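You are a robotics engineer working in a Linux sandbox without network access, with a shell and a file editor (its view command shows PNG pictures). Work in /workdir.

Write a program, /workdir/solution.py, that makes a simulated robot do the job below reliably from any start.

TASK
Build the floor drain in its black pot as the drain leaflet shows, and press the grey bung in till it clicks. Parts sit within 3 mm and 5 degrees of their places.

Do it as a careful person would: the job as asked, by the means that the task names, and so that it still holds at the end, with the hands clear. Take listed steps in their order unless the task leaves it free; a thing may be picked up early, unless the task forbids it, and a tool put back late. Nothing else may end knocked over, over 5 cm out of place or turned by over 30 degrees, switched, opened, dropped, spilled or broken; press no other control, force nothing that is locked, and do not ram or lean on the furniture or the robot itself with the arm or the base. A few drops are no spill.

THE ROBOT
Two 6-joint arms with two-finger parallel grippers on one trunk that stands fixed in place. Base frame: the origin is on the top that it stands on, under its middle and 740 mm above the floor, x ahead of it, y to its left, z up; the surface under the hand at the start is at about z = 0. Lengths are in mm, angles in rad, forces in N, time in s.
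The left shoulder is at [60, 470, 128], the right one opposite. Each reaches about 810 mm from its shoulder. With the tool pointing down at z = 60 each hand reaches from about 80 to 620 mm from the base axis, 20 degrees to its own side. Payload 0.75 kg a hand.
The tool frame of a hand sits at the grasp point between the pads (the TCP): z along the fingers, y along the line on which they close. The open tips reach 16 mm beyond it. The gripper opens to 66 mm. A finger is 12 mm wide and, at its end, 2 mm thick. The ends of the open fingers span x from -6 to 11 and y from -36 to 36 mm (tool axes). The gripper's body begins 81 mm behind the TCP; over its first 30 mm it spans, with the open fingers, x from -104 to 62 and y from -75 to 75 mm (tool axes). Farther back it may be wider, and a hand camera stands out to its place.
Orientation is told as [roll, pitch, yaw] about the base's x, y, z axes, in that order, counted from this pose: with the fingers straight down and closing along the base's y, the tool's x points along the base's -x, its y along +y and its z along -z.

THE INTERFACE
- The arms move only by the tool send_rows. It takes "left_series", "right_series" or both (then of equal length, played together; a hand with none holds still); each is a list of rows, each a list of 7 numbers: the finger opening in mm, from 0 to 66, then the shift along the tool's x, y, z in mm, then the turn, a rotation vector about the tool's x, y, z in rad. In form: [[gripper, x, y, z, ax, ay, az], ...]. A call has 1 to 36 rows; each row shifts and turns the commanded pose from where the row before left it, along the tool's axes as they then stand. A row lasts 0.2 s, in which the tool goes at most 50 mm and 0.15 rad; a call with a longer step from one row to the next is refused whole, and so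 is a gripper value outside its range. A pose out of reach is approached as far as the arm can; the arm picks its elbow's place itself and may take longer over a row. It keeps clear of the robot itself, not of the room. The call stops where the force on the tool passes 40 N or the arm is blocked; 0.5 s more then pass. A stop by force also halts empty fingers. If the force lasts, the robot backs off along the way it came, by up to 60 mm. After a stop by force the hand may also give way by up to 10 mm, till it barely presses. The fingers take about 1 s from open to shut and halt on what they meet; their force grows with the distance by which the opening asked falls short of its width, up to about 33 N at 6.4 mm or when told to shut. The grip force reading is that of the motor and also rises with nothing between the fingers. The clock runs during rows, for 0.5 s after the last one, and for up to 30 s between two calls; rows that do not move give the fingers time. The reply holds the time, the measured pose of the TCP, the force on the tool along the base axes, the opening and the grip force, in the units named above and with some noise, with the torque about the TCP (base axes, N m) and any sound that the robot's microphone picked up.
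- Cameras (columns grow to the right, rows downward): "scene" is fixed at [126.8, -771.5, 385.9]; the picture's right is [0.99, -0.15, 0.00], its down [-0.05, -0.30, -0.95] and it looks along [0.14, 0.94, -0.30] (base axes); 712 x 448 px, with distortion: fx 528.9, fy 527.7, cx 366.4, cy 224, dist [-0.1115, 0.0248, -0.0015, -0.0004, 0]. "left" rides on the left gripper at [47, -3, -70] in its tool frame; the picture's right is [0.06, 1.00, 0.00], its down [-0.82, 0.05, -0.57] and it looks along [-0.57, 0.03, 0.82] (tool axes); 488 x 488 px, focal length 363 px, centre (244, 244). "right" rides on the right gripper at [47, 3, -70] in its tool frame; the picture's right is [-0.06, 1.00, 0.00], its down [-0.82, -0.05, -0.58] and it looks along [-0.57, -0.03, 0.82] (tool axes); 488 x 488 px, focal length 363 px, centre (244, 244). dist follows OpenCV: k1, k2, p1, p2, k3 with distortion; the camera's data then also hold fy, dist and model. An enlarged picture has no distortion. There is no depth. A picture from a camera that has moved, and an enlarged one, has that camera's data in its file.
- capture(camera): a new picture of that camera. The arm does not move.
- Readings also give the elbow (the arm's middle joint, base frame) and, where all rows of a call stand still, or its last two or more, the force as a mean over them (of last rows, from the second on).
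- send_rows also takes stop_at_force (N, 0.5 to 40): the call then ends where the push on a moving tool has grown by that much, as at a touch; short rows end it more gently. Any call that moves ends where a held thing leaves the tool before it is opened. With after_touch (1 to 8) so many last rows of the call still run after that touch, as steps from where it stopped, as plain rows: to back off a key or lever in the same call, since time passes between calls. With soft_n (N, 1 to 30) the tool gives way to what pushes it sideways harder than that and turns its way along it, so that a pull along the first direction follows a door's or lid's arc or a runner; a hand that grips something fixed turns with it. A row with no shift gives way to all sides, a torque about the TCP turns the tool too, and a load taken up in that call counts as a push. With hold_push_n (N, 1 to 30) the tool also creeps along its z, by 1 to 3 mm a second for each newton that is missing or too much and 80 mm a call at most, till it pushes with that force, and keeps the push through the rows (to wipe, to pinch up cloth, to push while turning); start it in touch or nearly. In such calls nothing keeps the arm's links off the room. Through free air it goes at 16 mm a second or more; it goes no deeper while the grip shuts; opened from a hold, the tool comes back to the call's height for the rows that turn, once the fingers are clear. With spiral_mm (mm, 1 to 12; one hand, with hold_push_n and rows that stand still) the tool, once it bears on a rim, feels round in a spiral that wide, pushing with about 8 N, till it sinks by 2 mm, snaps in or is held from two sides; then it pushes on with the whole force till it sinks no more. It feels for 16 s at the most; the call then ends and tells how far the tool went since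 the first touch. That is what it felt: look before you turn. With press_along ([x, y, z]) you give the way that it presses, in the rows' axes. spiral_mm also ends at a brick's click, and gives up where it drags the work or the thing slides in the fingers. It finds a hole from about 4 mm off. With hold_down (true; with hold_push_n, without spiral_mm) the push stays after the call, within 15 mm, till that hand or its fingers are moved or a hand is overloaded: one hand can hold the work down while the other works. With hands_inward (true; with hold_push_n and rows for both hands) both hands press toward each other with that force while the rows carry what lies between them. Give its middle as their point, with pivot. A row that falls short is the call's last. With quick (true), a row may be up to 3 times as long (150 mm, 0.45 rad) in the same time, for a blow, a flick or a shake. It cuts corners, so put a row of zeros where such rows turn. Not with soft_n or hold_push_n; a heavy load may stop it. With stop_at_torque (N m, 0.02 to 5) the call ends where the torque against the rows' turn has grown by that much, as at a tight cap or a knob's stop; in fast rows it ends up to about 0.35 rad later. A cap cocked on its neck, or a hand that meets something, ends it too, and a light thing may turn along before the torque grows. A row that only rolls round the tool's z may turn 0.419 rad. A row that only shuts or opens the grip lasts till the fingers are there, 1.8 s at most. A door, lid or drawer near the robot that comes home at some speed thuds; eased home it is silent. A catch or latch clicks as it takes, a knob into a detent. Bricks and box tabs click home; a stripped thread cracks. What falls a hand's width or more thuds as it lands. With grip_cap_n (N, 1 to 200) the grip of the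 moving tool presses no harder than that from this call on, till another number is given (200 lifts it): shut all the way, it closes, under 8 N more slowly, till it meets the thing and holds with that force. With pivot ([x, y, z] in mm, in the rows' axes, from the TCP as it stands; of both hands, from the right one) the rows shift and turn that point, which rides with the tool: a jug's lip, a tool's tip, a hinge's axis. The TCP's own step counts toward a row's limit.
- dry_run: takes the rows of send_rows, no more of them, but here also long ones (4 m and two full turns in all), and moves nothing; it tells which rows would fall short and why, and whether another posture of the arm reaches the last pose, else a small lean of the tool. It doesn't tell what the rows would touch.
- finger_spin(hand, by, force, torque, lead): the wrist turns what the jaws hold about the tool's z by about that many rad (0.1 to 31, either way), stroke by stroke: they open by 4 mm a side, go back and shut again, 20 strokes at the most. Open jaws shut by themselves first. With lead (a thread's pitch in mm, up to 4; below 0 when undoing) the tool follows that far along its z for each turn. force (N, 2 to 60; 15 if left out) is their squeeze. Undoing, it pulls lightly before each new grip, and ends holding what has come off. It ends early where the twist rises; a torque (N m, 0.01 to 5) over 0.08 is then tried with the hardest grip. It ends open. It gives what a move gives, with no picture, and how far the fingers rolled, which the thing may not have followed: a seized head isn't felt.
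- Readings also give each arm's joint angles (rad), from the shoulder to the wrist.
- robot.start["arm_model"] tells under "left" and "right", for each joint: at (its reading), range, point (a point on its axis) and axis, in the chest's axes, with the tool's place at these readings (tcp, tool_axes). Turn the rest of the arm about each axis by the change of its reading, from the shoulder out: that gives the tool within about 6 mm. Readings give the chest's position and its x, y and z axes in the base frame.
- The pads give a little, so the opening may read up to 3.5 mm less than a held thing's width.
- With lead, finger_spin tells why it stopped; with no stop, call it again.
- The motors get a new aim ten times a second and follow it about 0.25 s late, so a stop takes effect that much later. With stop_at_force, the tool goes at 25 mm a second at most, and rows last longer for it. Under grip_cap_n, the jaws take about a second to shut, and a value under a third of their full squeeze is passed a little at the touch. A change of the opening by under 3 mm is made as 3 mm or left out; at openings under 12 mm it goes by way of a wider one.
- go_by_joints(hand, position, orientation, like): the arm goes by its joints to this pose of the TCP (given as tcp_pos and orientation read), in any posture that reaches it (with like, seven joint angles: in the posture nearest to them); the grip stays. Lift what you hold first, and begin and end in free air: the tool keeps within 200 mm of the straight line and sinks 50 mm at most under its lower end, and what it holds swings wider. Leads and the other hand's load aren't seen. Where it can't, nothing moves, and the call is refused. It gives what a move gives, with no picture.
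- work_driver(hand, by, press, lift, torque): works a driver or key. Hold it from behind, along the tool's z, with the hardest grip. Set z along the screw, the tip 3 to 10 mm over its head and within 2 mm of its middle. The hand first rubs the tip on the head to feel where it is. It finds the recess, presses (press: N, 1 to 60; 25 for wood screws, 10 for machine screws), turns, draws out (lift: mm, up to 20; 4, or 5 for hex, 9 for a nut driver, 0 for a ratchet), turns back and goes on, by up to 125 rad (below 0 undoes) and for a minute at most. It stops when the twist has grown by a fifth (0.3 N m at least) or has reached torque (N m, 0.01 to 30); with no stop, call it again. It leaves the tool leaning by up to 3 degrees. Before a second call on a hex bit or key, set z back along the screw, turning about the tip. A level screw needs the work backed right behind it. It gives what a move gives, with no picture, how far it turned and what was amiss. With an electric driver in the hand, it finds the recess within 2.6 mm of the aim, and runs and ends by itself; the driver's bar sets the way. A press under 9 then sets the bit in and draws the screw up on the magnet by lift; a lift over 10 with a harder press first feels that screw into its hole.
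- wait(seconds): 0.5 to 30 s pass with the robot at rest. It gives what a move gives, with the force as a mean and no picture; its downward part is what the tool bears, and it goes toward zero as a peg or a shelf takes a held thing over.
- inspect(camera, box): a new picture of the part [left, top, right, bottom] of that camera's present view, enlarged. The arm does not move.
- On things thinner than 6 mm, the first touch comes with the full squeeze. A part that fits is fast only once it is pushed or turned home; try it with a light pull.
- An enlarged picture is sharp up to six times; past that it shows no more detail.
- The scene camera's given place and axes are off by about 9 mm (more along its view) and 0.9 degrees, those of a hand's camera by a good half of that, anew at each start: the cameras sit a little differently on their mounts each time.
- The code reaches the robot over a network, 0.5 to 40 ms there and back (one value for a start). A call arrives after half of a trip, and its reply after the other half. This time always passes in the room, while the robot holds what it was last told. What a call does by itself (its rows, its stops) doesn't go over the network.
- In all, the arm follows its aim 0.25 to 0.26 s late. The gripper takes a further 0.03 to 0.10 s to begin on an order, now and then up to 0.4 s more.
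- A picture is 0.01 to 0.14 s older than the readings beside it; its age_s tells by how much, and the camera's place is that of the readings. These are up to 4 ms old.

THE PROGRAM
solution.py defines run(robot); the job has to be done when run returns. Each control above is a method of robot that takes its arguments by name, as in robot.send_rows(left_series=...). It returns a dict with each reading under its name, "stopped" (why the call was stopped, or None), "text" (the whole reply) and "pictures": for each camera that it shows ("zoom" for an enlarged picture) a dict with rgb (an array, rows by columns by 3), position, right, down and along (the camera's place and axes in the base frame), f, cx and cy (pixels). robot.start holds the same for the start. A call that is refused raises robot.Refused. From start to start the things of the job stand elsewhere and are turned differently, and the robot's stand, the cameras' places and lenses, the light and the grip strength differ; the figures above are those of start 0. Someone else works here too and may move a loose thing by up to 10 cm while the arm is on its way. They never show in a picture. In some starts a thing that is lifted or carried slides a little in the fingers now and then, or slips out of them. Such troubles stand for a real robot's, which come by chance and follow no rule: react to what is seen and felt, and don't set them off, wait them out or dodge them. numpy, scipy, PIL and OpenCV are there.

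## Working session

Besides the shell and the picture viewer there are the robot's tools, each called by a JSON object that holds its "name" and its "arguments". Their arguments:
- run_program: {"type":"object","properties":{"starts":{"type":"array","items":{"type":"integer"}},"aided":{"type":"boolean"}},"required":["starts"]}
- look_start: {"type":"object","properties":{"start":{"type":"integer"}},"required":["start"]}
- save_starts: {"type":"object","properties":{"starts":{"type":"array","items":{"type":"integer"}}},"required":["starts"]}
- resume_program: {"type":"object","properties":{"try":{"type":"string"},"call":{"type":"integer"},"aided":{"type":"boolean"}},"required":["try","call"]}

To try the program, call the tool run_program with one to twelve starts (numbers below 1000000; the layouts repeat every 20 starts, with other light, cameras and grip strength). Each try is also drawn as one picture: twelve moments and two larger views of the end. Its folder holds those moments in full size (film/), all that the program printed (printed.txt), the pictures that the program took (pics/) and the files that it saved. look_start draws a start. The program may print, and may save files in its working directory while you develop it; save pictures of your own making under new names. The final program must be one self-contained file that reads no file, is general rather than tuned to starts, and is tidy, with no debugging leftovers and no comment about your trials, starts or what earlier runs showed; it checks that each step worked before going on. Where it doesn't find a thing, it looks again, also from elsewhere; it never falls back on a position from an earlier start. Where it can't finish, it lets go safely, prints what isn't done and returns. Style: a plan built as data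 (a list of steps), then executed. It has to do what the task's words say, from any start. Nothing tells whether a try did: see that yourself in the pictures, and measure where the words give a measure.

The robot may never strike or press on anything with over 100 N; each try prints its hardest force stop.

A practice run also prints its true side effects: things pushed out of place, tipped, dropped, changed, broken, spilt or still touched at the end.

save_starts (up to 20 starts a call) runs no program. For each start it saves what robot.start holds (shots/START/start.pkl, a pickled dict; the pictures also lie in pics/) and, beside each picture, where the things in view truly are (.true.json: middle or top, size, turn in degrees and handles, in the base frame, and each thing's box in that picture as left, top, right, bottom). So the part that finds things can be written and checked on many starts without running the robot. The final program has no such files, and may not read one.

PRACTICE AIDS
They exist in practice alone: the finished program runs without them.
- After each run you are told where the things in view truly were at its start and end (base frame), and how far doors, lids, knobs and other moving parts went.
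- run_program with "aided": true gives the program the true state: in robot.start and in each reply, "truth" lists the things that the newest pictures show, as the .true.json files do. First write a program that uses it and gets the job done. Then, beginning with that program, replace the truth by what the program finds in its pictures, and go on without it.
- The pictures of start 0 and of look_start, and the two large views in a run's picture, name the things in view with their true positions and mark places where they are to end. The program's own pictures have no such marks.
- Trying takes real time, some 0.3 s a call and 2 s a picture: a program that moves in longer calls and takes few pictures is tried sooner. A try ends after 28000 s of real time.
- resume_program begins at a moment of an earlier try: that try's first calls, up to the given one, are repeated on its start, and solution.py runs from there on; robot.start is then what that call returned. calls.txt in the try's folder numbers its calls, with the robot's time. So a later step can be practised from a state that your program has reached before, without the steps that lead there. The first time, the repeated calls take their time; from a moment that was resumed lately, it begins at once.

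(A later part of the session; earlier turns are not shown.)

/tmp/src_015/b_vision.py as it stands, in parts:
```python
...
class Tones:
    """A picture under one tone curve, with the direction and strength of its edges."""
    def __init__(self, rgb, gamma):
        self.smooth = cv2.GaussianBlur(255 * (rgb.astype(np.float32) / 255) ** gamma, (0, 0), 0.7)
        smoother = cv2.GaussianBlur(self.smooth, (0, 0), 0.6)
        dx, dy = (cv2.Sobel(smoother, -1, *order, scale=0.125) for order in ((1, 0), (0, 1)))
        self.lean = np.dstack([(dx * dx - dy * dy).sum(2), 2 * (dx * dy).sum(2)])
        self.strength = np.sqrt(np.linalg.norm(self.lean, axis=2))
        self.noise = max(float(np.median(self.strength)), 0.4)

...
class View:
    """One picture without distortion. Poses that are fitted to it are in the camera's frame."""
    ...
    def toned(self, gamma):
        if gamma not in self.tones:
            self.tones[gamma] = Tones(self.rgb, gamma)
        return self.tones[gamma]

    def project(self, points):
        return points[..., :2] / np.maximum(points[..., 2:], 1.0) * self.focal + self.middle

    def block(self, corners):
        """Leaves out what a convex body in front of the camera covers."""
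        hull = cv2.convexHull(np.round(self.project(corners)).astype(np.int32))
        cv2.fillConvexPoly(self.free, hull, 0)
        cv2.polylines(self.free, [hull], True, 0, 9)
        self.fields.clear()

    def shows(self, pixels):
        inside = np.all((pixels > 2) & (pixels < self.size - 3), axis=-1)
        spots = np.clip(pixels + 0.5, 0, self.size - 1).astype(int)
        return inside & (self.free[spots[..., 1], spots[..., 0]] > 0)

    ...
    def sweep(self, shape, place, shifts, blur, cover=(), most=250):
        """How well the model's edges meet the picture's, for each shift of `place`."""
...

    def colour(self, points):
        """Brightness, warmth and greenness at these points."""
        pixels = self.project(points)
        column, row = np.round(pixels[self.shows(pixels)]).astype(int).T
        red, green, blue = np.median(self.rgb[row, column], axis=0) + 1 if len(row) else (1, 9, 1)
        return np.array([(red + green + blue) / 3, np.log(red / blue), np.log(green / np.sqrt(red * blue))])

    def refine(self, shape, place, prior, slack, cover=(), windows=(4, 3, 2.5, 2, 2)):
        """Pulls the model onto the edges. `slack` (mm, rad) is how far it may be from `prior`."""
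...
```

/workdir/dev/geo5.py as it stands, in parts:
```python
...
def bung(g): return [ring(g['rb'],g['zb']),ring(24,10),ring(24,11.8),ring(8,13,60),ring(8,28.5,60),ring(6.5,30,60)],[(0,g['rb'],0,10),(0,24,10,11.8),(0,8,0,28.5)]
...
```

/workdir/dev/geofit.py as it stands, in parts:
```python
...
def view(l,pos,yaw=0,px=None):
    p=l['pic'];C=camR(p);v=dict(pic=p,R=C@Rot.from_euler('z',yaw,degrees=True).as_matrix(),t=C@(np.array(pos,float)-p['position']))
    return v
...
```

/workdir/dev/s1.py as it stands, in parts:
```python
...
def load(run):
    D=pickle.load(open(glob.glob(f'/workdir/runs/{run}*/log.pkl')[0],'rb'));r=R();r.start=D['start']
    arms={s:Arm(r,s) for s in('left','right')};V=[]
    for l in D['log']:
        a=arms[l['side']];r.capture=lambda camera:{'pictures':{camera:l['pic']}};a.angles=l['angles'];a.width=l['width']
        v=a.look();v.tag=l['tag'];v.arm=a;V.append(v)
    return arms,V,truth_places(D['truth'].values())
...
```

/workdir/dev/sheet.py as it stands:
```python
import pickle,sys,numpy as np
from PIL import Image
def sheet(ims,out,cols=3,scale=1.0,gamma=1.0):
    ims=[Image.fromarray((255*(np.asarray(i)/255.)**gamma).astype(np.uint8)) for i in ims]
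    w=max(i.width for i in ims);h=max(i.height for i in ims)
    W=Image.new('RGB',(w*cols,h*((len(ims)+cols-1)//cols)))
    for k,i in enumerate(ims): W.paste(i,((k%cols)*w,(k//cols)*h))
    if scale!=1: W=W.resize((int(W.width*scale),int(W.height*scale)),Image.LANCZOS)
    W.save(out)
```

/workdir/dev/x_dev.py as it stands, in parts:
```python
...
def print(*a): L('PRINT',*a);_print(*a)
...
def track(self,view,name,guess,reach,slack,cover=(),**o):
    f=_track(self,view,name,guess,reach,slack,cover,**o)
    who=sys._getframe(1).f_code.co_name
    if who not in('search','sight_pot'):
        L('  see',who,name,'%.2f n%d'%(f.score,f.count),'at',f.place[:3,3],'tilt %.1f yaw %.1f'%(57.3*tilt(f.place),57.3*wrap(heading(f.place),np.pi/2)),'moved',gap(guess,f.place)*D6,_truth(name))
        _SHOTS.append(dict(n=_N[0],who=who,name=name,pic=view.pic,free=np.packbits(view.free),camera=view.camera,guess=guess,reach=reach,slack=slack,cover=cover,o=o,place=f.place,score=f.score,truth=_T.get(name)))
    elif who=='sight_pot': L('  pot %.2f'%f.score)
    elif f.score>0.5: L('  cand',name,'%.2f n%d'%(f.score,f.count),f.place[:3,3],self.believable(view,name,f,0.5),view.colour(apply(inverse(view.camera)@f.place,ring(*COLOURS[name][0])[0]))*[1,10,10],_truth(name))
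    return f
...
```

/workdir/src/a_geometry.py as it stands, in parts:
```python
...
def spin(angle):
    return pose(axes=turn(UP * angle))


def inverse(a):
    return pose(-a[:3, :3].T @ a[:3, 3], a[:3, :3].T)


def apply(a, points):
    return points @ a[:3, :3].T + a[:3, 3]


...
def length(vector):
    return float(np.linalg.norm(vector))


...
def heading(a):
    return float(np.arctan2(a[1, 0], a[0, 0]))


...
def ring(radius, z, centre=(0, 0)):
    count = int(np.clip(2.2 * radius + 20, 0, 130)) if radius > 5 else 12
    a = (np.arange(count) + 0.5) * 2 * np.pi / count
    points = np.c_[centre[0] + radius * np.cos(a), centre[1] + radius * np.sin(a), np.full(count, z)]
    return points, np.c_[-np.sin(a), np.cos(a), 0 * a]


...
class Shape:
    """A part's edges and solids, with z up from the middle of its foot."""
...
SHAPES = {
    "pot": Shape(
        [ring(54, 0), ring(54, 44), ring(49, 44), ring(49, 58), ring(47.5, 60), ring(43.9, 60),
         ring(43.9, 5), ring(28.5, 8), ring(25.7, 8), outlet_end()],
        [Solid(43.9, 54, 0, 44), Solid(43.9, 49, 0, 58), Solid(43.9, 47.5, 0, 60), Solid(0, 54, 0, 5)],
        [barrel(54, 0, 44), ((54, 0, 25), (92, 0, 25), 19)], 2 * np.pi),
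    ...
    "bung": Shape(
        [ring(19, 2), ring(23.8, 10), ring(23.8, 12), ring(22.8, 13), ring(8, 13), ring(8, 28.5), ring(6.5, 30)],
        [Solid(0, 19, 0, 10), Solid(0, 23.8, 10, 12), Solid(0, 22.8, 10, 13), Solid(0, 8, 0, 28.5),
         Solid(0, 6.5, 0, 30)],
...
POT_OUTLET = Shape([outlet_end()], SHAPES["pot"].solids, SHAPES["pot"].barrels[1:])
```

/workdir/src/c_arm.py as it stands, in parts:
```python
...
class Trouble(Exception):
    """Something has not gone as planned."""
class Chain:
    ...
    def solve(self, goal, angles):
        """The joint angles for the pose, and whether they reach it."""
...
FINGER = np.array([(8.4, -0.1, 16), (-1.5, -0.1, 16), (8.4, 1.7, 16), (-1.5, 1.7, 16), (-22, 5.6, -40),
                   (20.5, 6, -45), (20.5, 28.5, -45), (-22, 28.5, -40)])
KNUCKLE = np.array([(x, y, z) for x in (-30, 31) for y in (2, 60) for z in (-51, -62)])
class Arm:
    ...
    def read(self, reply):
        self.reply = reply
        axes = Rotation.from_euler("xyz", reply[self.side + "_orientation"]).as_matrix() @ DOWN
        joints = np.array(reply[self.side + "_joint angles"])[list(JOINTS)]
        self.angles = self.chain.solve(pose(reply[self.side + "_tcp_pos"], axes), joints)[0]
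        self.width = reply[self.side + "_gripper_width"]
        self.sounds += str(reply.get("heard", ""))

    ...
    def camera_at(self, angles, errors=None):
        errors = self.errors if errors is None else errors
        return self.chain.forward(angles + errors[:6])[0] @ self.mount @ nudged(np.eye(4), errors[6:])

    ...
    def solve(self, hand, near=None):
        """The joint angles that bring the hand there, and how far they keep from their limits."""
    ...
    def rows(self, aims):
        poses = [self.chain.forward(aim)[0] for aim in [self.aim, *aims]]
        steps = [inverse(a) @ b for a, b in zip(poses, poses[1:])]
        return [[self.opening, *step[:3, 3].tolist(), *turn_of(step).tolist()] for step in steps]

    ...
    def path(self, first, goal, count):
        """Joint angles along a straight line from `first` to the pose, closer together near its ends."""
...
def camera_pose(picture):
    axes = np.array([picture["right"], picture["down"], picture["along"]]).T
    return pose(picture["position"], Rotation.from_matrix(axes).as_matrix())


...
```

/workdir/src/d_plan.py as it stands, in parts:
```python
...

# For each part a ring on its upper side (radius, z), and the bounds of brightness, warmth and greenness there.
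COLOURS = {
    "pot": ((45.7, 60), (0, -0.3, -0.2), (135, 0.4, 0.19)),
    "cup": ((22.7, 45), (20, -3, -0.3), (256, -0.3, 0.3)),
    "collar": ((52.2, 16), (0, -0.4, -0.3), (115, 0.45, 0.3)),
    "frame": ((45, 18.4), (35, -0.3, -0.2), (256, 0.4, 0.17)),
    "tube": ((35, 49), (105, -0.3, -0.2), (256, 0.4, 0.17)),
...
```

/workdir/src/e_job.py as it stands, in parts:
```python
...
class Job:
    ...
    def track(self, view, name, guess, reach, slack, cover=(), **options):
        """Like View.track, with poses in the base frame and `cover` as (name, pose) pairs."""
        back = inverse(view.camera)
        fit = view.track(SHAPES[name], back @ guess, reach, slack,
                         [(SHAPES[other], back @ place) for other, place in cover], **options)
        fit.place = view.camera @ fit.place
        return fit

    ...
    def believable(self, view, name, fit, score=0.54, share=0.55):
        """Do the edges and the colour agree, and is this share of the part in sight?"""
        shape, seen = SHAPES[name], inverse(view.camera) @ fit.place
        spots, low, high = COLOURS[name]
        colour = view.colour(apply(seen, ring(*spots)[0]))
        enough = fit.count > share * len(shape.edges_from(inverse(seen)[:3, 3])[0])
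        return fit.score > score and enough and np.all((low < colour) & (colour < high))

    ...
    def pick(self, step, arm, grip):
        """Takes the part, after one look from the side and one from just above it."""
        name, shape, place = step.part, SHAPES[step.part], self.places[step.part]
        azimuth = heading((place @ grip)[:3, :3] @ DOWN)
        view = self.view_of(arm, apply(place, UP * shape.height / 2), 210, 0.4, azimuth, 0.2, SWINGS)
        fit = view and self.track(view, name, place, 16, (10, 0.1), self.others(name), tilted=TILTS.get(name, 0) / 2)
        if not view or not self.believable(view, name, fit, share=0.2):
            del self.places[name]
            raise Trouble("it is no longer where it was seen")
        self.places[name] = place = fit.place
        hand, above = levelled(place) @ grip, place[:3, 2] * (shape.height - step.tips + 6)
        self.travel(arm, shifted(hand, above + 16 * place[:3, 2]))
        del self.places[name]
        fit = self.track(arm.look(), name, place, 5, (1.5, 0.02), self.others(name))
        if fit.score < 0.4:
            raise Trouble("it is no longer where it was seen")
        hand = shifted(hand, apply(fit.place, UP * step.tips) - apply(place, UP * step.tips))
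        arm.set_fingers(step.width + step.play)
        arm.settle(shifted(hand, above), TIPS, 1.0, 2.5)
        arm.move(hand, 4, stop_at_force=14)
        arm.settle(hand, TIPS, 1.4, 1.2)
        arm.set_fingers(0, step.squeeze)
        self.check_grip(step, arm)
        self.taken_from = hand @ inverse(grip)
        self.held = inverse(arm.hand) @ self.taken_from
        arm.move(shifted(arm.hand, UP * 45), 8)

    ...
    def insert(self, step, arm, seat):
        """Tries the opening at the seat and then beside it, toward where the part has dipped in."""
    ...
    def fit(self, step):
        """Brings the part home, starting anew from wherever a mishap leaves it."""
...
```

View /workdir/v/a.jpg

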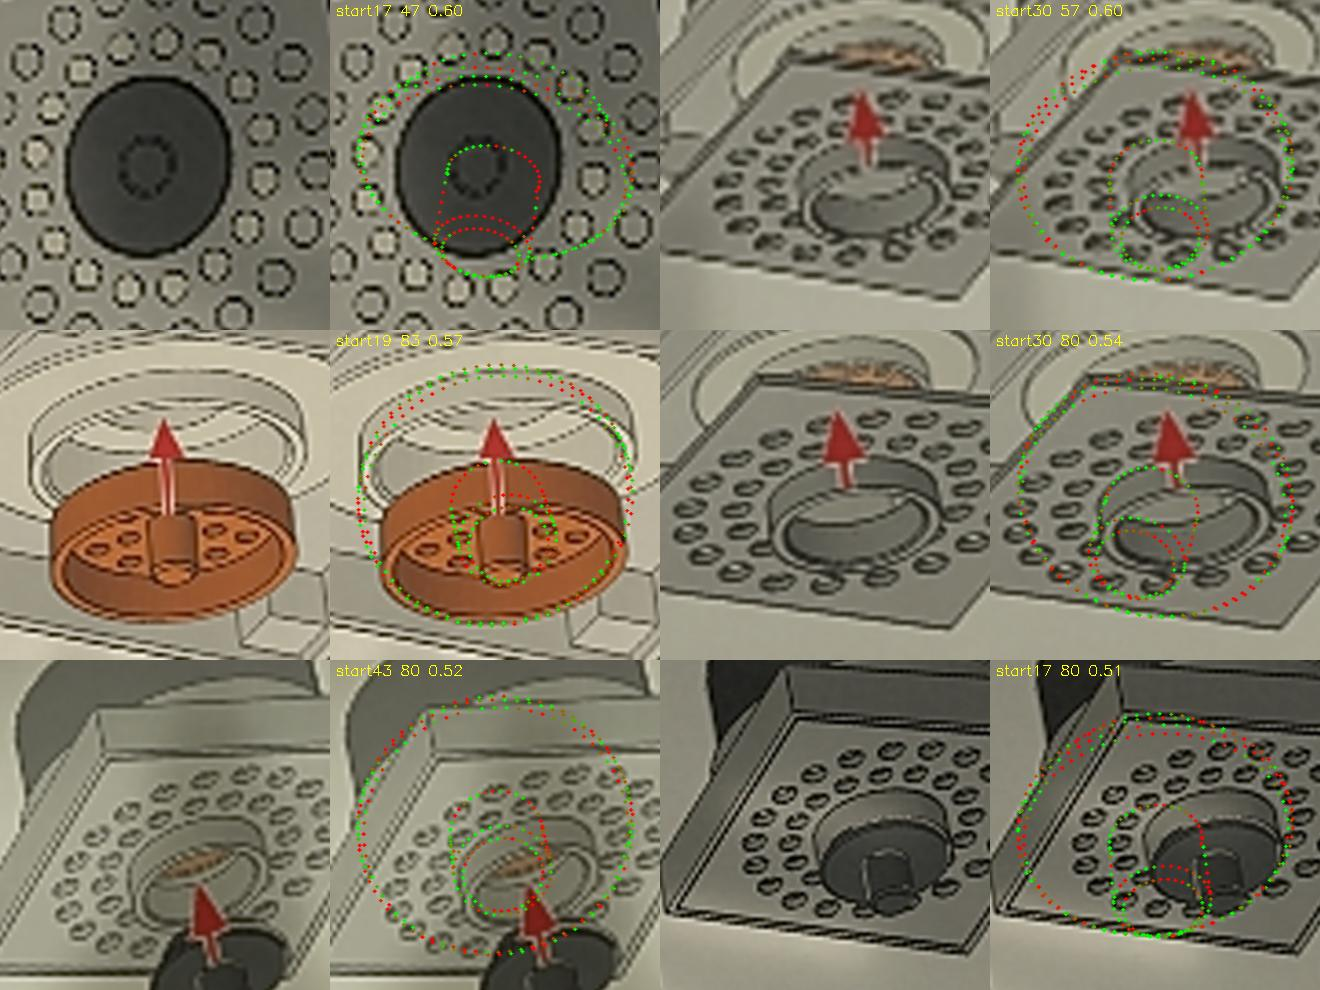

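```bash
cd /workdir/dev && cat > h2.py <<'E'
from util import *
import collections
R=collections.defaultdict(list)
for d in sorted(glob.glob('../runs/01[679]_start*')):
    if not os.path.exists(d+'/shots.pkl'): continue
    for s in pickle.load(open(d+'/shots.pkl','rb')):
        if s['who'] not in('confirm','pick','look_at_seat') or s['score']<0.3: continue
        t=s['truth'];n=s['name']
        true=t is not None and length(s['place'][:2,3]-t['centre'][:2])<25
        p=s['pic'];seen=inverse(s['camera'])@s['place'];P=apply(seen,ring(*COLOURS[n][0])[0]);px=P[:,:2]/P[:,2:]*p['f']+np.array([p['cx'],p['cy']])-.5
        free=np.unpackbits(s['free'])[:488*488].reshape(488,488);q=np.clip(np.round(px).astype(int),0,487);ok=np.all((px>2)&(px<485),1)&(free[q[:,1],q[:,0]]>0)
        if ok.sum()<10: continue
        c=p['rgb'][q[ok,1],q[ok,0]].astype(float).sum(1)+30
        dl=np.abs(np.diff(np.log(c)))
        R[n,true].append((np.median(dl),np.percentile(dl,75),dl.mean()))
for k,v in sorted(R.items()):
    a=np.array(v)*100;print(k,len(v),'min',a.min(0),'med',np.median(a,0),'max',a.max(0))
print(np.array(R['bung',False]).T*100)
E
python h2.py
```

```text
('basket', True) 96 min [0.75 1.73 1.34] med [2.02 3.84 2.82] max [ 6.72 12.39 16.24]
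('bung', False) 15 min [ 3.67 10.82 11.39] med [ 7.5  21.94 20.86] max [34.09 68.68 43.82]
('bung', True) 86 min [1.05 1.76 1.43] med [2.16 4.02 3.22] max [4.91 8.8  6.95]
('collar', True) 92 min [1.64 2.92 2.11] med [3.13 5.66 4.34] max [ 7.58 12.71  9.12]
('cup', True) 96 min [0.95 1.71 1.45] med [1.94 3.56 2.62] max [4.26 7.74 5.28]
('frame', True) 96 min [0.51 1.71 1.57] med [1.78 3.66 2.97] max [4.52 8.03 7.25]
('grate', True) 112 min [0.72 2.14 2.57] med [3.99 9.13 8.02] max [ 8.98 16.58 14.86]
('tube', True) 90 min [0.25 0.38 0.29] med [1.57 3.01 2.25] max [3.24 5.52 4.21]
[[ 5.19  4.3  16.76  8.36  5.45  4.51  4.9   6.48  7.5  23.71 12.48  3.67  7.81 34.09 24.38]
 [17.53 15.23 62.67 21.94 16.48 10.82 18.8  11.69 30.76 66.16 46.88 12.39 25.25 68.68 58.41]
 [12.38 11.39 41.51 14.71 12.35 24.84 17.12 12.35 20.86 36.94 34.94 14.69 23.65 43.82 34.8 ]]
```

```bash
cd /workdir/dev && cat > h3.py <<'E'
from util import *
import collections
SH=pickle.load(open('/tmp/bung.pkl','rb'))
SH=[s for s in SH if s['who']!='look_in_hand' or s['run'][-11:-8]=='019']
old=SHAPES['bung'];sol,bar=old.solids,old.barrels
variants={'old':(old,1),
 'single':(Shape([ring(19,2),ring(23.8,10),ring(23.8,12),ring(8,13),ring(8,28.5),ring(6.5,30)],sol,bar),1),
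 'old k2.5':(old,2.5),
}
variants['single k2']=(variants['single'][0],2);variants['single k3']=(variants['single'][0],3)
R=collections.defaultdict(list)
for s in SH:
    t=s['truth'];true=t is not None and length(s['place'][:2,3]-t['centre'][:2])<25
    if s['score']<0.2: continue
    b=inverse(s['camera']);views={}
    for vn,(sh,k) in variants.items():
        if k not in views:
            p=dict(s['pic']);rgb=p['rgb'].astype(np.float32);l=rgb.mean(2,keepdims=True);p['rgb']=np.clip(l+k*(rgb-l),0,255)
            v=View(p);v.free=np.unpackbits(s['free'])[:v.free.size].reshape(v.free.shape);views[k]=v
        v=views[k];cov=[(SHAPES[c],b@q) for c,q in s['cover']]
        f=v.refine(sh,b@s['place'],b@s['guess'],s['slack'],cov)
        R[s['who'],true,vn].append((f.score,length((s['camera']@f.place-s['place'])[:3,3])))
for k,v in sorted(R.items()):
    a=np.array(v);print(k,len(v),np.percentile(a[:,0],[0,10,50,100]),'moved',np.percentile(a[:,1],[50,100]))
E
python h3.py
```

```text
('confirm', False, 'old') 14 [0.24 0.4  0.49 0.59] moved [0.35 1.94]
('confirm', False, 'old k2.5') 14 [0.24 0.4  0.48 0.59] moved [0.4  4.14]
('confirm', False, 'single') 14 [0.21 0.4  0.5  0.6 ] moved [1.03 3.39]
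('confirm', False, 'single k2') 14 [0.21 0.4  0.48 0.59] moved [0.96 3.81]
('confirm', False, 'single k3') 14 [0.21 0.39 0.48 0.58] moved [0.82 6.55]
('confirm', True, 'old') 23 [0.57 0.63 0.68 0.75] moved [0.03 2.04]
('confirm', True, 'old k2.5') 23 [0.63 0.65 0.69 0.76] moved [0.69 2.93]
('confirm', True, 'single') 23 [0.62 0.71 0.75 0.85] moved [0.94 7.68]
('confirm', True, 'single k2') 23 [0.7  0.73 0.76 0.85] moved [0.62 7.81]
('confirm', True, 'single k3') 23 [0.71 0.74 0.76 0.84] moved [0.36 4.14]
('look_at_seat', False, 'old') 1 [0.38 0.38 0.38 0.38] moved [1.1 1.1]
('look_at_seat', False, 'old k2.5') 1 [0.37 0.37 0.37 0.37] moved [1.16 1.16]
('look_at_seat', False, 'single') 1 [0.35 0.35 0.35 0.35] moved [1.16 1.16]
('look_at_seat', False, 'single k2') 1 [0.34 0.34 0.34 0.34] moved [2.64 2.64]
('look_at_seat', False, 'single k3') 1 [0.33 0.33 0.33 0.33] moved [1.56 1.56]
('look_at_seat', True, 'old') 20 [0.59 0.64 0.67 0.79] moved [0.02 0.07]
('look_at_seat', True, 'old k2.5') 20 [0.57 0.62 0.66 0.79] moved [0.02 0.12]
('look_at_seat', True, 'single') 20 [0.61 0.67 0.74 0.81] moved [0.48 0.94]
('look_at_seat', True, 'single k2') 20 [0.6  0.67 0.73 0.81] moved [0.48 0.94]
('look_at_seat', True, 'single k3') 20 [0.59 0.66 0.72 0.81] moved [0.47 0.92]
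('look_in_hand', True, 'old') 24 [0.37 0.41 0.59 0.81] moved [0.01 0.15]
('look_in_hand', True, 'old k2.5') 24 [0.34 0.41 0.59 0.81] moved [0.02 0.22]
('look_in_hand', True, 'single') 24 [0.46 0.49 0.64 0.82] moved [0.1  0.24]
('look_in_hand', True, 'single k2') 24 [0.44 0.49 0.65 0.83] moved [0.11 0.26]
('look_in_hand', True, 'single k3') 24 [0.42 0.46 0.65 0.82] moved [0.1  0.25]
('pick', False, 'old') 1 [0.37 0.37 0.37 0.37] moved [0.48 0.48]
('pick', False, 'old k2.5') 1 [0.37 0.37 0.37 0.37] moved [0.24 0.24]
('pick', False, 'single') 1 [0.37 0.37 0.37 0.37] moved [0.48 0.48]
('pick', False, 'single k2') 1 [0.37 0.37 0.37 0.37] moved [0.48 0.48]
('pick', False, 'single k3') 1 [0.35 0.35 0.35 0.35] moved [0.45 0.45]
('pick', True, 'old') 43 [0.36 0.56 0.65 0.78] moved [0.03 0.95]
('pick', True, 'old k2.5') 43 [0.38 0.59 0.67 0.8 ] moved [0.22 1.6 ]
('pick', True, 'single') 43 [0.38 0.6  0.7  0.81] moved [1.16 3.69]
('pick', True, 'single k2') 43 [0.37 0.62 0.71 0.81] moved [0.95 3.37]
('pick', True, 'single k3') 43 [0.35 0.62 0.71 0.81] moved [0.82 2.88]
```

```bash
cd /workdir/dev && cat > h4.py <<'E'
from util import *
import collections
K=[1]
def init(self, rgb, gamma):
    t=255 * (rgb.astype(np.float32) / 255) ** gamma;l=t.mean(2,keepdims=True);t=l+K[0]*(t-l)
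    self.smooth = cv2.GaussianBlur(t, (0, 0), 0.7)
    smoother = cv2.GaussianBlur(self.smooth, (0, 0), 0.6)
    dx, dy = (cv2.Sobel(smoother, -1, *order, scale=0.125) for order in ((1, 0), (0, 1)))
    self.lean = np.dstack([(dx * dx - dy * dy).sum(2), 2 * (dx * dy).sum(2)])
    self.strength = np.sqrt(np.linalg.norm(self.lean, axis=2))
    self.noise = max(float(np.median(self.strength)), 0.4)
Tones.__init__=init
old=SHAPES['bung'];sol,bar=old.solids,old.barrels
SHAPES['bung']=Shape([ring(19,2),ring(23.8,10),ring(23.8,12),ring(8,13),ring(8,28.5),ring(6.5,30)],sol,bar)
R=collections.defaultdict(list)
for d in sorted(glob.glob('../runs/019_start*')+glob.glob('../runs/017_start[23]*')):
    for s in pickle.load(open(d+'/shots.pkl','rb')):
        if s['who'] not in('confirm','pick','look_at_seat','look_in_hand') or s['score']<0.3: continue
        t=s['truth'];n=s['name']
        if s['who']!='look_in_hand' and not(t is not None and length(s['place'][:2,3]-t['centre'][:2])<25): continue
        b=inverse(s['camera']);cov=[(SHAPES[c],b@q) for c,q in s['cover']];row=[]
        for k in(1,2):
            K[0]=k;v=View(s['pic']);v.free=np.unpackbits(s['free'])[:v.free.size].reshape(v.free.shape)
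            f=v.refine(SHAPES[n],b@s['place'],b@s['guess'],s['slack'],cov);pl=s['camera']@f.place
            row+=[f.score,pl[2,3]-s['place'][2,3]]
        R[n,s['who']].append(row)
for k,v in sorted(R.items()):
    a=np.array(v);print('%-7s %-13s'%k,len(v),np.percentile(a[:,0],[0,50]),'->',np.percentile(a[:,2],[0,50]),'dz',np.percentile(a[:,1],[0,50,100]),np.percentile(a[:,3],[0,50,100]))
E
python h4.py
```

```text
basket  confirm       10 [0.74 0.89] -> [0.73 0.88] dz [-0.03  0.    0.74] [-0.9  -0.08  0.39]
basket  look_at_seat  8 [0.66 0.74] -> [0.68 0.77] dz [-0.01  0.    0.01] [-0.03  0.04  0.1 ]
basket  look_in_hand  24 [0.64 0.84] -> [0.68 0.84] dz [-0.02  0.    0.01] [-0.06 -0.01  0.04]
basket  pick          16 [0.68 0.83] -> [0.68 0.83] dz [-0.02  0.    0.02] [-0.11  0.01  0.1 ]
bung    confirm       10 [0.62 0.76] -> [0.7  0.76] dz [-3.23 -0.72  0.22] [-3.28 -0.44 -0.11]
bung    look_at_seat  8 [0.61 0.74] -> [0.61 0.73] dz [-0.9  -0.62 -0.12] [-0.9  -0.62 -0.12]
bung    look_in_hand  32 [0.46 0.65] -> [0.44 0.68] dz [-0.23 -0.08  0.1 ] [-0.24 -0.08  0.19]
bung    pick          19 [0.38 0.7 ] -> [0.37 0.7 ] dz [-3.12 -1.28 -0.11] [-2.64 -0.89 -0.08]
collar  confirm       9 [0.62 0.79] -> [0.62 0.79] dz [-0.03 -0.    0.97] [-0.07  0.    0.97]
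collar  look_at_seat  9 [0.51 0.79] -> [0.51 0.79] dz [-0.67  0.    0.02] [-0.62  0.    0.02]
collar  look_in_hand  37 [0.44 0.63] -> [0.43 0.63] dz [-1.83  0.    0.48] [-1.74 -0.    0.47]
collar  pick          18 [0.62 0.8 ] -> [0.61 0.8 ] dz [-0.01  0.    0.09] [-0.03 -0.    0.08]
cup     confirm       11 [0.66 0.85] -> [0.65 0.88] dz [-0.01 -0.    1.23] [-0.32 -0.06  3.45]
cup     look_at_seat  8 [0.62 0.73] -> [0.63 0.74] dz [-0. -0.  0.] [-0.08 -0.02  0.02]
cup     look_in_hand  24 [0.67 0.75] -> [0.68 0.77] dz [-0.02  0.    0.1 ] [-0.08 -0.01  0.03]
cup     pick          19 [0.79 0.86] -> [0.8  0.87] dz [-0.01 -0.    0.19] [-0.07  0.02  0.21]
frame   confirm       11 [0.64 0.75] -> [0.64 0.75] dz [-0.12  0.    0.28] [-0.08 -0.    0.27]
frame   look_at_seat  8 [0.63 0.76] -> [0.63 0.76] dz [-0.   -0.    0.02] [-0.    0.    0.02]
frame   look_in_hand  28 [0.67 0.76] -> [0.67 0.76] dz [-0.03  0.    0.12] [-0.03  0.    0.15]
frame   pick          18 [0.68 0.78] -> [0.67 0.78] dz [-0.03  0.    0.12] [-0.03  0.    0.12]
grate   confirm       11 [0.66 0.77] -> [0.68 0.77] dz [-0.02  0.    0.16] [-0.03 -0.    0.21]
grate   look_at_seat  8 [0.67 0.75] -> [0.68 0.75] dz [-0.02 -0.    0.01] [-0.01 -0.    0.02]
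grate   look_in_hand  39 [0.66 0.82] -> [0.69 0.83] dz [-0.01 -0.    0.01] [-0.    0.    0.04]
grate   pick          18 [0.66 0.76] -> [0.66 0.76] dz [-0.   -0.    0.01] [-0.01 -0.    0.  ]
tube    confirm       10 [0.69 0.78] -> [0.69 0.78] dz [-0.01  0.    0.02] [-0.    0.    0.04]
tube    look_at_seat  8 [0.68 0.8 ] -> [0.68 0.8 ] dz [-0.06 -0.    0.  ] [-0.08 -0.    0.  ]
tube    look_in_hand  26 [0.67 0.76] -> [0.66 0.76] dz [-0. -0.  0.] [-0.    0.    0.01]
tube    pick          16 [0.71 0.8 ] -> [0.71 0.8 ] dz [-0.    0.    0.02] [-0.01  0.    0.01]
```

```bash
cd /workdir && python - <<'E'
import re
p='src/b_vision.py';s=open(p).read()
s=s.replace('''        self.smooth = cv2.GaussianBlur(255 * (rgb.astype(np.float32) / 255) ** gamma, (0, 0), 0.7)
''','''        toned = 255 * (rgb.astype(np.float32) / 255) ** gamma
        self.smooth = cv2.GaussianBlur(2 * toned - toned.mean(2, keepdims=True), (0, 0), 0.7)  # hues count double
''')
s=s.replace('''    def colour(self, points):
        """Brightness, warmth and greenness at these points."""
        pixels = self.project(points)
        column, row = np.round(pixels[self.shows(pixels)]).astype(int).T
        red, green, blue = np.median(self.rgb[row, column], axis=0) + 1 if len(row) else (1, 9, 1)
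        return np.array([(red + green + blue) / 3, np.log(red / blue), np.log(green / np.sqrt(red * blue))])
''','''    def surface(self, points):
        """Brightness, warmth, greenness and roughness along a row of points."""
        pixels = self.project(points)
        column, row = np.round(pixels[self.shows(pixels)]).astype(int).T
        if len(row) < 2:
            return np.full(4, np.inf)
        samples = self.rgb[row, column].astype(float)
        red, green, blue = np.median(samples, axis=0) + 1
        return np.array([(red + green + blue) / 3, np.log(red / blue), np.log(green / np.sqrt(red * blue)),
                         np.abs(np.diff(np.log(samples.sum(1) + 30))).mean()])
''')
open(p,'w').write(s)
p='src/a_geometry.py';s=open(p).read()
s=s.replace('''        [ring(19, 2), ring(23.8, 10), ring(23.8, 12), ring(22.8, 13), ring(8, 13), ring(8, 28.5), ring(6.5, 30)],''','''        [ring(19, 2), ring(23.8, 10), ring(23.8, 12), ring(8, 13), ring(8, 28.5), ring(6.5, 30)],''')
open(p,'w').write(s)
p='src/d_plan.py';s=open(p).read()
a=s.index('# For each part a ring on its upper side');b=s.index('BOARD =')
s=s[:a]+'''# For each part a ring on its upper side (radius, z), and the bounds of what View.surface finds there.
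SURFACES = {
    "pot": ((45.7, 60), (0, -0.3, -0.2, 0), (135, 0.4, 0.19, 1)),
    "cup": ((22.7, 45), (20, -3, -0.3, 0), (256, -0.3, 0.3, 1)),
    "collar": ((52.2, 16), (0, -0.4, -0.3, 0), (115, 0.45, 0.3, 1)),
    "frame": ((45, 18.4), (35, -0.3, -0.2, 0), (256, 0.4, 0.17, 1)),
    "tube": ((35, 49), (105, -0.3, -0.2, 0), (256, 0.4, 0.17, 1)),
    "basket": ((22.2, 14), (20, 0.4, -0.4, 0), (256, 4, 0.28, 1)),
    "grate": ((26.5, 4), (25, -0.3, -0.2, 0), (256, 0.4, 0.19, 1)),
    "bung": ((16, 13), (25, -0.28, -0.2, 0), (200, 0.3, 0.14, 0.11)),
}
'''+s[b:]
open(p,'w').write(s)
p='src/e_job.py';s=open(p).read()
s=s.replace('''        """Do the edges and the colour agree, and is this share of the part in sight?"""''','''        """Do the edges and the surface agree, and is this share of the part in sight?"""''')
s=s.replace('''        spots, low, high = COLOURS[name]
        colour = view.colour(apply(seen, ring(*spots)[0]))
''','''        spots, low, high = SURFACES[name]
        surface = view.surface(apply(seen, ring(*spots)[0]))
''').replace("np.all((low < colour) & (colour < high))","np.all((low <= surface) & (surface < high))")
open(p,'w').write(s)
p='dev/x_dev.py';s=open(p).read()
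s=s.replace("view.colour(apply(inverse(view.camera)@f.place,ring(*COLOURS[name][0])[0]))*[1,10,10]","view.surface(apply(inverse(view.camera)@f.place,ring(*SURFACES[name][0])[0]))*[1,10,10,100]")
open(p,'w').write(s)
E
cd dev; cat > h5.py <<'E'
from util import *
SH=pickle.load(open('/tmp/bung.pkl','rb'))
import collections;R=collections.defaultdict(list)
for s in SH:
    if s['who'] not in('pick','confirm'): continue
    t=s['truth'];true=t is not None and length(s['place'][:2,3]-t['centre'][:2])<25
    b=inverse(s['camera']);v=View(s['pic']);v.free=np.unpackbits(s['free'])[:v.free.size].reshape(v.free.shape)
    f=v.track(SHAPES['bung'],b@s['guess'],s['reach'],s['slack'],[(SHAPES[c],b@q) for c,q in s['cover']],**s['o'])
    pl=s['camera']@f.place
    R[s['who'],s['reach'],true].append((s['score'],f.score,s['place'][2,3],pl[2,3],v.surface(apply(f.place,ring(16,13)[0]))[3]))
for k,v in R.items():
    a=np.array(v);print(k,len(a));print(np.percentile(a,[0,10,50,90,100],axis=0).T)
E
python h5.py
```

```text
('confirm', 14, True) 23
[[ 0.57  0.63  0.68  0.72  0.75]
 [ 0.7   0.73  0.76  0.81  0.85]
 [-2.65 -1.42  4.22  9.59 11.79]
 [-3.58 -2.29  3.31  6.28 11.66]
 [ 0.01  0.02  0.03  0.05  0.07]]
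('pick', 16, True) 22
[[ 0.57  0.6   0.65  0.75  0.79]
 [ 0.66  0.69  0.75  0.78  0.82]
 [ 2.47  7.61  9.3   9.82 10.66]
 [ 2.83  5.99  7.21  8.41  9.29]
 [ 0.02  0.02  0.03  0.04  0.05]]
('pick', 5, True) 21
[[ 0.37  0.51  0.66  0.71  0.78]
 [ 0.37  0.57  0.69  0.74  0.79]
 [ 1.57  9.65 11.13 12.29 12.88]
 [ 1.59  9.12 10.2  11.35 11.8 ]
 [ 0.02  0.03  0.04  0.06  0.07]]
('confirm', 14, False) 14
[[  0.25   0.4    0.5    0.59   0.6 ]
 [  0.38   0.4    0.49   0.58   0.6 ]
 [-12.75  -3.99  15.29  25.71  46.01]
 [-13.    -2.51  13.53  29.9   35.79]
 [  0.08   0.13   0.29   0.42   0.51]]
('pick', 16, False) 1
[[ 0.36  0.36  0.36  0.36  0.36]
 [ 0.32  0.32  0.32  0.32  0.32]
 [45.53 45.53 45.53 45.53 45.53]
 [10.93 10.93 10.93 10.93 10.93]
 [ 0.1   0.1   0.1   0.1   0.1 ]]
('pick', 5, False) 1
[[0.06 0.06 0.06 0.06 0.06]
 [0.05 0.05 0.05 0.05 0.05]
 [9.35 9.35 9.35 9.35 9.35]
 [9.48 9.48 9.48 9.48 9.48]
 [0.03 0.03 0.03 0.03 0.03]]
```

```bash
cd /workdir && sed -i 's/\[ring(19, 2), ring(23.8, 10), ring(23.8, 12), ring(8, 13)/[ring(19, 2), ring(23.5, 10), ring(23.5, 12.2), ring(8, 13)/; s/Solid(0, 23.8, 10, 12), Solid(0, 22.8, 10, 13)/Solid(0, 23.5, 10, 12.2), Solid(0, 22.8, 10, 13)/' src/a_geometry.py && python - <<'E'
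p='/workdir/src/e_job.py';s=open(p).read()
s=s.replace('''        if fit.score < 0.4:
            raise Trouble("it is no longer where it was seen")''','''        if fit.score < 0.3:
            raise Trouble("it is no longer where it was seen")''')
open(p,'w').write(s)
E
cd dev; python h5.py | head -18; cd ..; grep -h "HOME frame\|HOME grate\|look_at_seat frame\|look_at_seat grate\|look_again frame" runs/019_start28/dev.txt | cut -c1-200; python - <<'E'
import sys;sys.path.insert(0,'/workdir/dev')
from util import *
for d in sorted(glob.glob('/workdir/runs/01[679]_start*')):
    if not os.path.exists(d+'/ck_cup.pkl'): continue
    st=pickle.load(open(d+'/ck_cup.pkl','rb'));S=pickle.load(open(d+'/shots.pkl','rb'))
    fr=[s for s in S if s['who']=='look_at_seat' and s['name']=='frame'];gr=[s for s in S if s['who']=='look_at_seat' and s['name']=='grate'];po=[s for s in S if s['who']=='look_again' and s['name']=='pot' and s['truth']]
    if not fr or not po: continue
    w=lambda a:(a+45)%90-45
    print(d[-11:],'pot est %.1f true %s'%(w(57.3*heading(st['places']['pot'])),w(po[-1]['truth']['yaw'])),'frame est %.1f true %s'%(w(57.3*heading(fr[-1]['place'])),w(fr[-1]['truth']['yaw'])),'grate %.1f true %s'%(w(57.3*heading(gr[-1]['place'])),w(gr[-1]['truth']['yaw'])) if gr else '')
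E
```

```text
('confirm', 14, True) 23
[[ 0.57  0.63  0.68  0.72  0.75]
 [ 0.69  0.73  0.75  0.81  0.84]
 [-2.65 -1.42  4.22  9.59 11.79]
 [-0.25  0.88  5.03  7.9  10.17]
 [ 0.01  0.02  0.03  0.05  0.07]]
('pick', 16, True) 22
[[ 0.57  0.6   0.65  0.75  0.79]
 [ 0.67  0.68  0.73  0.8   0.84]
 [ 2.47  7.61  9.3   9.82 10.66]
 [ 3.94  6.57  8.86 10.02 10.19]
 [ 0.02  0.02  0.03  0.04  0.05]]
('pick', 5, True) 21
[[ 0.37  0.51  0.66  0.71  0.78]
 [ 0.39  0.52  0.65  0.7   0.72]
 [ 1.57  9.65 11.13 12.29 12.88]
 [ 2.83  9.25 10.52 12.24 12.62]
 [ 0.02  0.03  0.04  0.05  0.06]]
[188 308s]   see look_at_seat frame 0.76 n579 at [201.8   1.9  55.8] tilt 0.4 yaw -2.5 moved [-1.4 -0.8 -0.6  0.4 -0.   0.5] T[209, 1, 74] f56.0 y-4.0 t0
[188 308s]   HOME frame True [-1.4 -0.8 -0.6] tilt 0.4 yaw 0.5
[208 338s]   see look_again frame 0.58 n156 at [201.8   0.9  57. ] tilt 0.4 yaw -2.6 moved [ 0.  -1.   1.2 -0.   0.  -0. ] T[209, 1, 74] f56.0 y-4.0 t0
[227 361s]   see look_again frame 0.42 n394 at [203.    1.2  55.4] tilt 0.0 yaw -2.6 moved [ 1.2  0.2 -1.6 -0.   0.  -0. ] T[209, -1, 74] f56.0 y-4.0 t0
[260 409s]   see look_again frame 0.45 n404 at [202.6   1.   55.4] tilt 0.0 yaw -2.6 moved [ 0.8  0.1 -1.6 -0.   0.  -0.1] T[209, -1, 74] f56.0 y-4.0 t0
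[279 435s]   see look_again frame 0.22 n23 at [197.2   1.2  59.9] tilt 0.0 yaw -2.6 moved [-4.6  0.2  2.8  0.   0.   0. ] T[209, -1, 74] f56.0 y-4.0 t0
[293 455s]   see look_at_seat grate 0.67 n870 at [201.7   1.3  89.2] tilt 0.8 yaw -2.6 moved [-0.1  0.3  0.3 -0.5 -0.6 -0.1] T[209, 0, 96] f88.0 y-93.0 t0
[293 455s]   HOME grate True [-0.1  0.3  0.3] tilt 0.8 yaw -0.1
016_start11 pot est 0.0 true 0.0 frame est -0.1 true 0.0 grate 0.1 true 0.0
016_start12 pot est 0.0 true 0.0 frame est -0.1 true 0.0 grate 0.4 true 1.0
016_start13 pot est -1.0 true 0.0 frame est -0.8 true 0.0 grate 0.1 true 0.0
/016_start3 pot est 0.0 true 0.0 frame est 0.4 true 0.0 grate -0.4 true 0.0
/016_start4 pot est 0.0 true 0.0 frame est 0.2 true 1.0 grate 0.8 true 1.0
/016_start5 pot est -1.0 true 0.0 frame est -0.7 true -1.0 grate -0.2 true 0.0
/016_start6 pot est 0.0 true 0.0 frame est 0.1 true 0.0 grate 1.2 true 1.0
/016_start9 pot est 2.0 true 0.0 frame est 2.4 true 1.0 grate 1.4 true 1.0
017_start14 pot est 0.0 true 0.0 frame est 0.7 true 1.0 
017_start15 pot est 1.0 true 0.0 frame est 1.0 true 0.0 grate 1.7 true 2.0
017_start16 pot est 0.0 true 0.0 frame est 0.3 true 0.0 grate 1.5 true 1.0
017_start17 pot est 1.0 true 0.0 frame est 1.0 true 0.0 grate 0.6 true 0.0
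017_start18 pot est 0.0 true 0.0 frame est 0.7 true 1.0 grate 1.1 true 1.0
017_start19 pot est 1.0 true 0.0 frame est 1.1 true 0.0 grate 1.0 true 1.0
017_start27 pot est -1.0 true 0.0 frame est -0.7 true 0.0 grate 0.7 true 0.0
017_start31 pot est 0.0 true 0.0 frame est 0.4 true 0.0 grate 0.1 true 0.0
019_start14 pot est 0.0 true 0.0 frame est 0.3 true 0.0 grate 0.3 true 1.0
019_start17 pot est 1.0 true 0.0 frame est 1.4 true 1.0 grate 1.4 true 1.0
019_start19 pot est 1.0 true 0.0 frame est 1.1 true 0.0 grate 0.9 true 0.0
019_start28 pot est -3.0 true 0.0 frame est -2.5 true -4.0 grate -2.6 true -3.0
019_start30 pot est -1.0 true 0.0 frame est -1.4 true -1.0 grate -1.0 true -1.0
019_start43 pot est -1.0 true 0.0 frame est -0.8 true -2.0 grate -1.0 true 0.0
```

```bash
cd /workdir && python - <<'E'
import sys;sys.path.insert(0,'/workdir/dev')
from util import *
for d in sorted(glob.glob('/workdir/runs/019_start*'))+['/workdir/runs/016_start9']:
    st=pickle.load(open(d+'/ck_cup.pkl','rb'));v=st['extra']['outlet_votes']
    print(d[-11:],np.round(np.roll(v,8)[:17],1),'next',np.roll(v,-20)[:320].max().round(1))
E
ls runs/019_start28/pics | head -40 | tr '\n' ' '; grep -m 20 "  pot " runs/019_start28/dev.txt | tr '\n' ' '
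```

```text
019_start14 [1.5 2.1 2.6 2.9 3.  3.5 4.4 6.5 8.8 7.7 4.6 2.8 2.1 1.8 1.8 1.6 1.3] next 1.1
019_start17 [1.  1.2 1.4 1.7 2.1 2.5 3.3 4.9 7.5 8.7 7.5 6.2 5.5 4.6 3.5 2.8 2.4] next 1.0
019_start19 [ 1.3  1.6  2.   2.3  2.8  3.3  4.3  5.8  8.4 10.9 10.3  7.1  4.5  2.9  2.2  2.2  2.2] next 0.8
019_start28 [0.8 1.  1.3 1.9 3.3 4.3 3.6 2.5 2.3 3.1 3.9 4.  3.9 3.5 2.8 2.3 1.9] next 1.1
019_start30 [2.5 2.8 3.2 3.7 4.9 6.8 8.7 9.6 8.4 6.2 4.  2.7 2.1 2.  1.9 1.7 1.5] next 0.9
019_start43 [1.6 1.9 2.5 3.2 4.  5.1 6.9 7.7 7.2 7.4 6.6 4.6 3.3 2.8 2.6 2.4 2.3] next 0.8
/016_start9 [1.7 1.9 2.3 2.9 3.5 4.5 6.  7.2 7.5 8.4 8.4 6.6 4.6 3.4 2.8 2.6 2.3] next 1.0
000_left.json 000_left.png 000_right.json 000_right.png 000_scene.json 000_scene.png 009_right.json 009_right.png 012_right.json 012_right.png 016_right.json 016_right.png 020_right.json 020_right.png 023_right.json 023_right.png 027_right.json 027_right.png 030_right.json 030_right.png 034_right.json 034_right.png 039_left.json 039_left.png 043_left.json 043_left.png 047_left.json 047_left.png 050_left.json 050_left.png 054_left.json 054_left.png 057_left.json 057_left.png 061_left.json 061_left.png 065_left.json 065_left.png 069_left.json 069_left.png [10 22s]   pot 0.66 [13 25s]   pot 0.64 [16 28s]   pot 0.65 [19 32s]   pot 0.58 [22 36s]   pot 0.61 [25 40s]   pot 0.62 [28 43s]   pot 0.64 [28 43s]   pot 0.58 [28 43s]   pot 0.61 [28 43s]   pot 0.62 [35 60s]   pot 0.79 [38 64s]   pot 0.78 [41 68s]   pot 0.74 [44 72s]   pot 0.74 [47 76s]   pot 0.74 [50 80s]   pot 0.71 [53 84s]   pot 0.76 
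```

```bash
cd /workdir && head -c 600 runs/019_start28/pics/009_right.json; echo; sed -n 1,14p runs/019_start28/calls.txt | cut -c1-100; cd dev; cat > h6.py <<'E'
from util import *
from PIL import Image
class R: pass
def load(d,f):
    j=json.load(open(f[:-3]+'json'));j['rgb']=np.array(Image.open(f).convert('RGB'));return j
OUT={}
for d in sorted(sum([glob.glob('/workdir/runs/'+a) for a in sys.argv[1:]],[])):
    st=pickle.load(open(d+'/ck_cup.pkl','rb'));r=R();r.start=st['start'];job=Job(r)
    for a,dd in zip(job.arms,st['arms']): a.__dict__.update(dd)
    pot=st['places']['pot'];rows=[]
    fs=[f for f in sorted(glob.glob(d+'/pics/*.png')) if not os.path.basename(f).startswith('000')][:16]
    for f in fs:
        arm=job.arms['right' in f];p=load(d,f);v=View(p)
        v.angles=arm.chain.solve(camera_pose(p)@inverse(arm.mount),arm.solve(camera_pose(p)@arm.fingers)[0])[0];v.camera=arm.camera_at(v.angles)
        for solid in (FINGER, KNUCKLE):
            for side in (-1, 1): v.block(apply(arm.fingers, (solid + (0, 33, 0)) * (1, side, 1)))
        fit=job.track(v,'pot',pot,3,(3,0.02))
        if fit.score<0.5: continue
        rows.append((arm.side,p,np.packbits(v.free),v.camera,fit.place,fit.score))
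        seen=inverse(v.camera)@fit.place;A=np.arange(-8,8.1,.5)
        vo=np.array([v.sweep(POT_OUTLET,seen@spin(a/57.3-heading(fit.place)),np.zeros((1,3)),1.75)[0] for a in A])
        print('%s%.1f(%.2f)'%(arm.side[0],A[vo.argmax()],vo.max()),end=' ')
    print(' <-',d[-11:]);OUT[d]=rows
pickle.dump(OUT,open('/tmp/pots.pkl','wb'))
E
python h6.py '019*' '016*'
```

```text
{"position": [199.0, -127.7, 345.6], "right": [-0.8859, 0.4636, -0.0152], "down": [0.4308, 0.8347, 0.3429], "along": [0.1717, 0.2974, -0.9392], "f": 362.8, "cx": 244.0, "cy": 244.0, "age_s": 0.042}
1 0.8 s go_by_joints
2 7.8 s send_rows
3 8.5 s go_by_joints
4 11.9 s send_rows
5 11.9 s dry_run
6 16.7 s send_rows
7 16.7 s capture
8 18.1 s dry_run
9 21.5 s send_rows
10 21.5 s capture
11 22.2 s dry_run
12 25.3 s send_rows
13 25.4 s capture
14 26.0 s dry_run
r0.0(0.80) r0.0(0.76) r0.0(0.81) r0.5(0.74) r0.0(0.75) r0.0(0.78) r-1.0(0.64) r0.0(0.68) l1.0(0.77) l1.0(0.74) l1.5(0.69) l-2.5(0.72) l-7.5(0.10) l1.0(0.68) l0.5(0.72) l0.5(0.77)  <- 016_start11
r-0.5(0.81) r-0.5(0.76) r-0.5(0.84) r0.0(0.65) r-0.5(0.78) r-0.5(0.74) r-0.5(0.42) r-0.5(0.67) l0.0(0.87) l0.0(0.79) l0.5(0.66) l0.0(0.72) l1.0(0.62) l0.0(0.84) l0.0(0.72) l-0.5(0.74)  <- 016_start12
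r-0.5(0.77) r-0.5(0.78) r-0.5(0.77) r0.0(0.77) r-0.5(0.64) r-0.5(0.80) r-1.0(0.74) r0.0(0.64) l-0.5(0.85) l-0.5(0.70) l0.0(0.75) l-1.0(0.73) l-8.0(0.00) l-0.5(0.72) l-0.5(0.75) l-0.5(0.82)  <- 016_start13
r-0.5(0.88) r-0.5(0.81) r-0.5(0.85) r-0.5(0.77) r-0.5(0.77) r-1.0(0.84) r-1.5(0.64) r-0.5(0.70) l1.0(0.70) l1.5(0.66) l1.5(0.55) l1.0(0.54) l-8.0(0.00) l1.0(0.67) l1.0(0.68) l1.0(0.69)  <- /016_start3
r0.0(0.80) r-0.5(0.82) r-0.5(0.84) r0.0(0.77) r0.0(0.77) r-0.5(0.81) r-1.0(0.65) r0.0(0.83) l-1.0(0.65) l0.0(0.80) l0.5(0.70) l0.0(0.77) l0.5(0.74) l0.0(0.88) l0.0(0.71) l-0.5(0.76)  <- /016_start4
r-1.0(0.80) r-0.5(0.73) r-0.5(0.83) r0.0(0.71) r-0.5(0.79) r-0.5(0.77) r4.5(0.02) r-0.5(0.60) l0.5(0.80) l0.5(0.68) l1.5(0.56) l-3.0(0.66) l-8.0(0.00) l1.0(0.69) l0.5(0.60) l0.0(0.70)  <- /016_start5
r-0.5(0.88) r0.0(0.78) r0.0(0.84) r0.0(0.76) r0.0(0.78) r-0.5(0.81) r-0.5(0.64) r0.0(0.91) l0.0(0.85) l0.0(0.80) l0.5(0.74) l0.0(0.72) l1.0(0.72) l0.0(0.84) l0.5(0.70) l0.0(0.78)  <- /016_start6
r-0.5(0.86) r-0.5(0.82) r-0.5(0.80) r-0.5(0.77) r-0.5(0.72) r-0.5(0.87) r-1.5(0.84) r-0.5(0.73) l1.5(0.75) l1.5(0.74) l2.0(0.62) l1.5(0.69) l2.5(0.76) l1.5(0.71) l1.5(0.79) l1.5(0.79)  <- /016_start9
r-8.0(0.00) r-1.5(0.79) r-1.0(0.78) r-0.5(0.72) r-1.0(0.75) r-1.5(0.89) r-8.0(0.00) r-1.0(0.77) l0.5(0.82) l0.5(0.78) l1.0(0.59) l0.0(0.71) l1.0(0.68) l0.5(0.81) l0.5(0.73) l0.0(0.76)  <- 019_start14
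r0.0(0.87) r0.0(0.77) r0.0(0.86) r0.5(0.76) r0.0(0.79) r0.0(0.82) r-0.5(0.62) r0.5(0.83) l1.5(0.88) l1.0(0.78) l2.0(0.77) l1.0(0.75) l-8.0(0.00) l1.5(0.76) l1.5(0.71) l1.0(0.77)  <- 019_start17
r0.0(0.89) r0.0(0.86) r0.0(0.89) r0.5(0.76) r0.0(0.75) r0.0(0.86) r6.5(0.07) r0.5(0.87) l1.0(0.84) l1.0(0.78) l1.0(0.76) l1.0(0.82) l1.0(0.74) l1.0(0.81) l1.0(0.77) l1.0(0.79)  <- 019_start19
r0.0(0.79) r0.0(0.72) r0.0(0.64) r0.5(0.60) r0.5(0.43) r0.0(0.74) r-0.5(0.59) r0.5(0.50) l2.0(0.68) l2.0(0.56) l2.5(0.68) l1.5(0.59) l-8.0(0.00) l0.5(0.15) l2.0(0.49) l1.5(0.73)  <- 019_start28
r0.0(0.88) r0.0(0.80) r0.0(0.85) r0.0(0.80) r0.0(0.81) r0.0(0.83) r-1.0(0.86) r0.0(0.91) l0.5(0.85) l0.0(0.76) l0.5(0.70) l0.0(0.78) l-8.0(0.00) l0.5(0.70) l0.0(0.79) l-0.5(0.74)  <- 019_start30
r-1.5(0.80) r-1.5(0.74) r-1.5(0.78) r-1.0(0.80) r-1.5(0.72) r-1.5(0.79) r-2.5(0.74) r-1.0(0.70) l1.0(0.76) l1.0(0.79) l1.5(0.92) l-1.5(0.85) l-8.0(0.00) l1.5(0.75) l1.5(0.80) l1.0(0.82)  <- 019_start43
```

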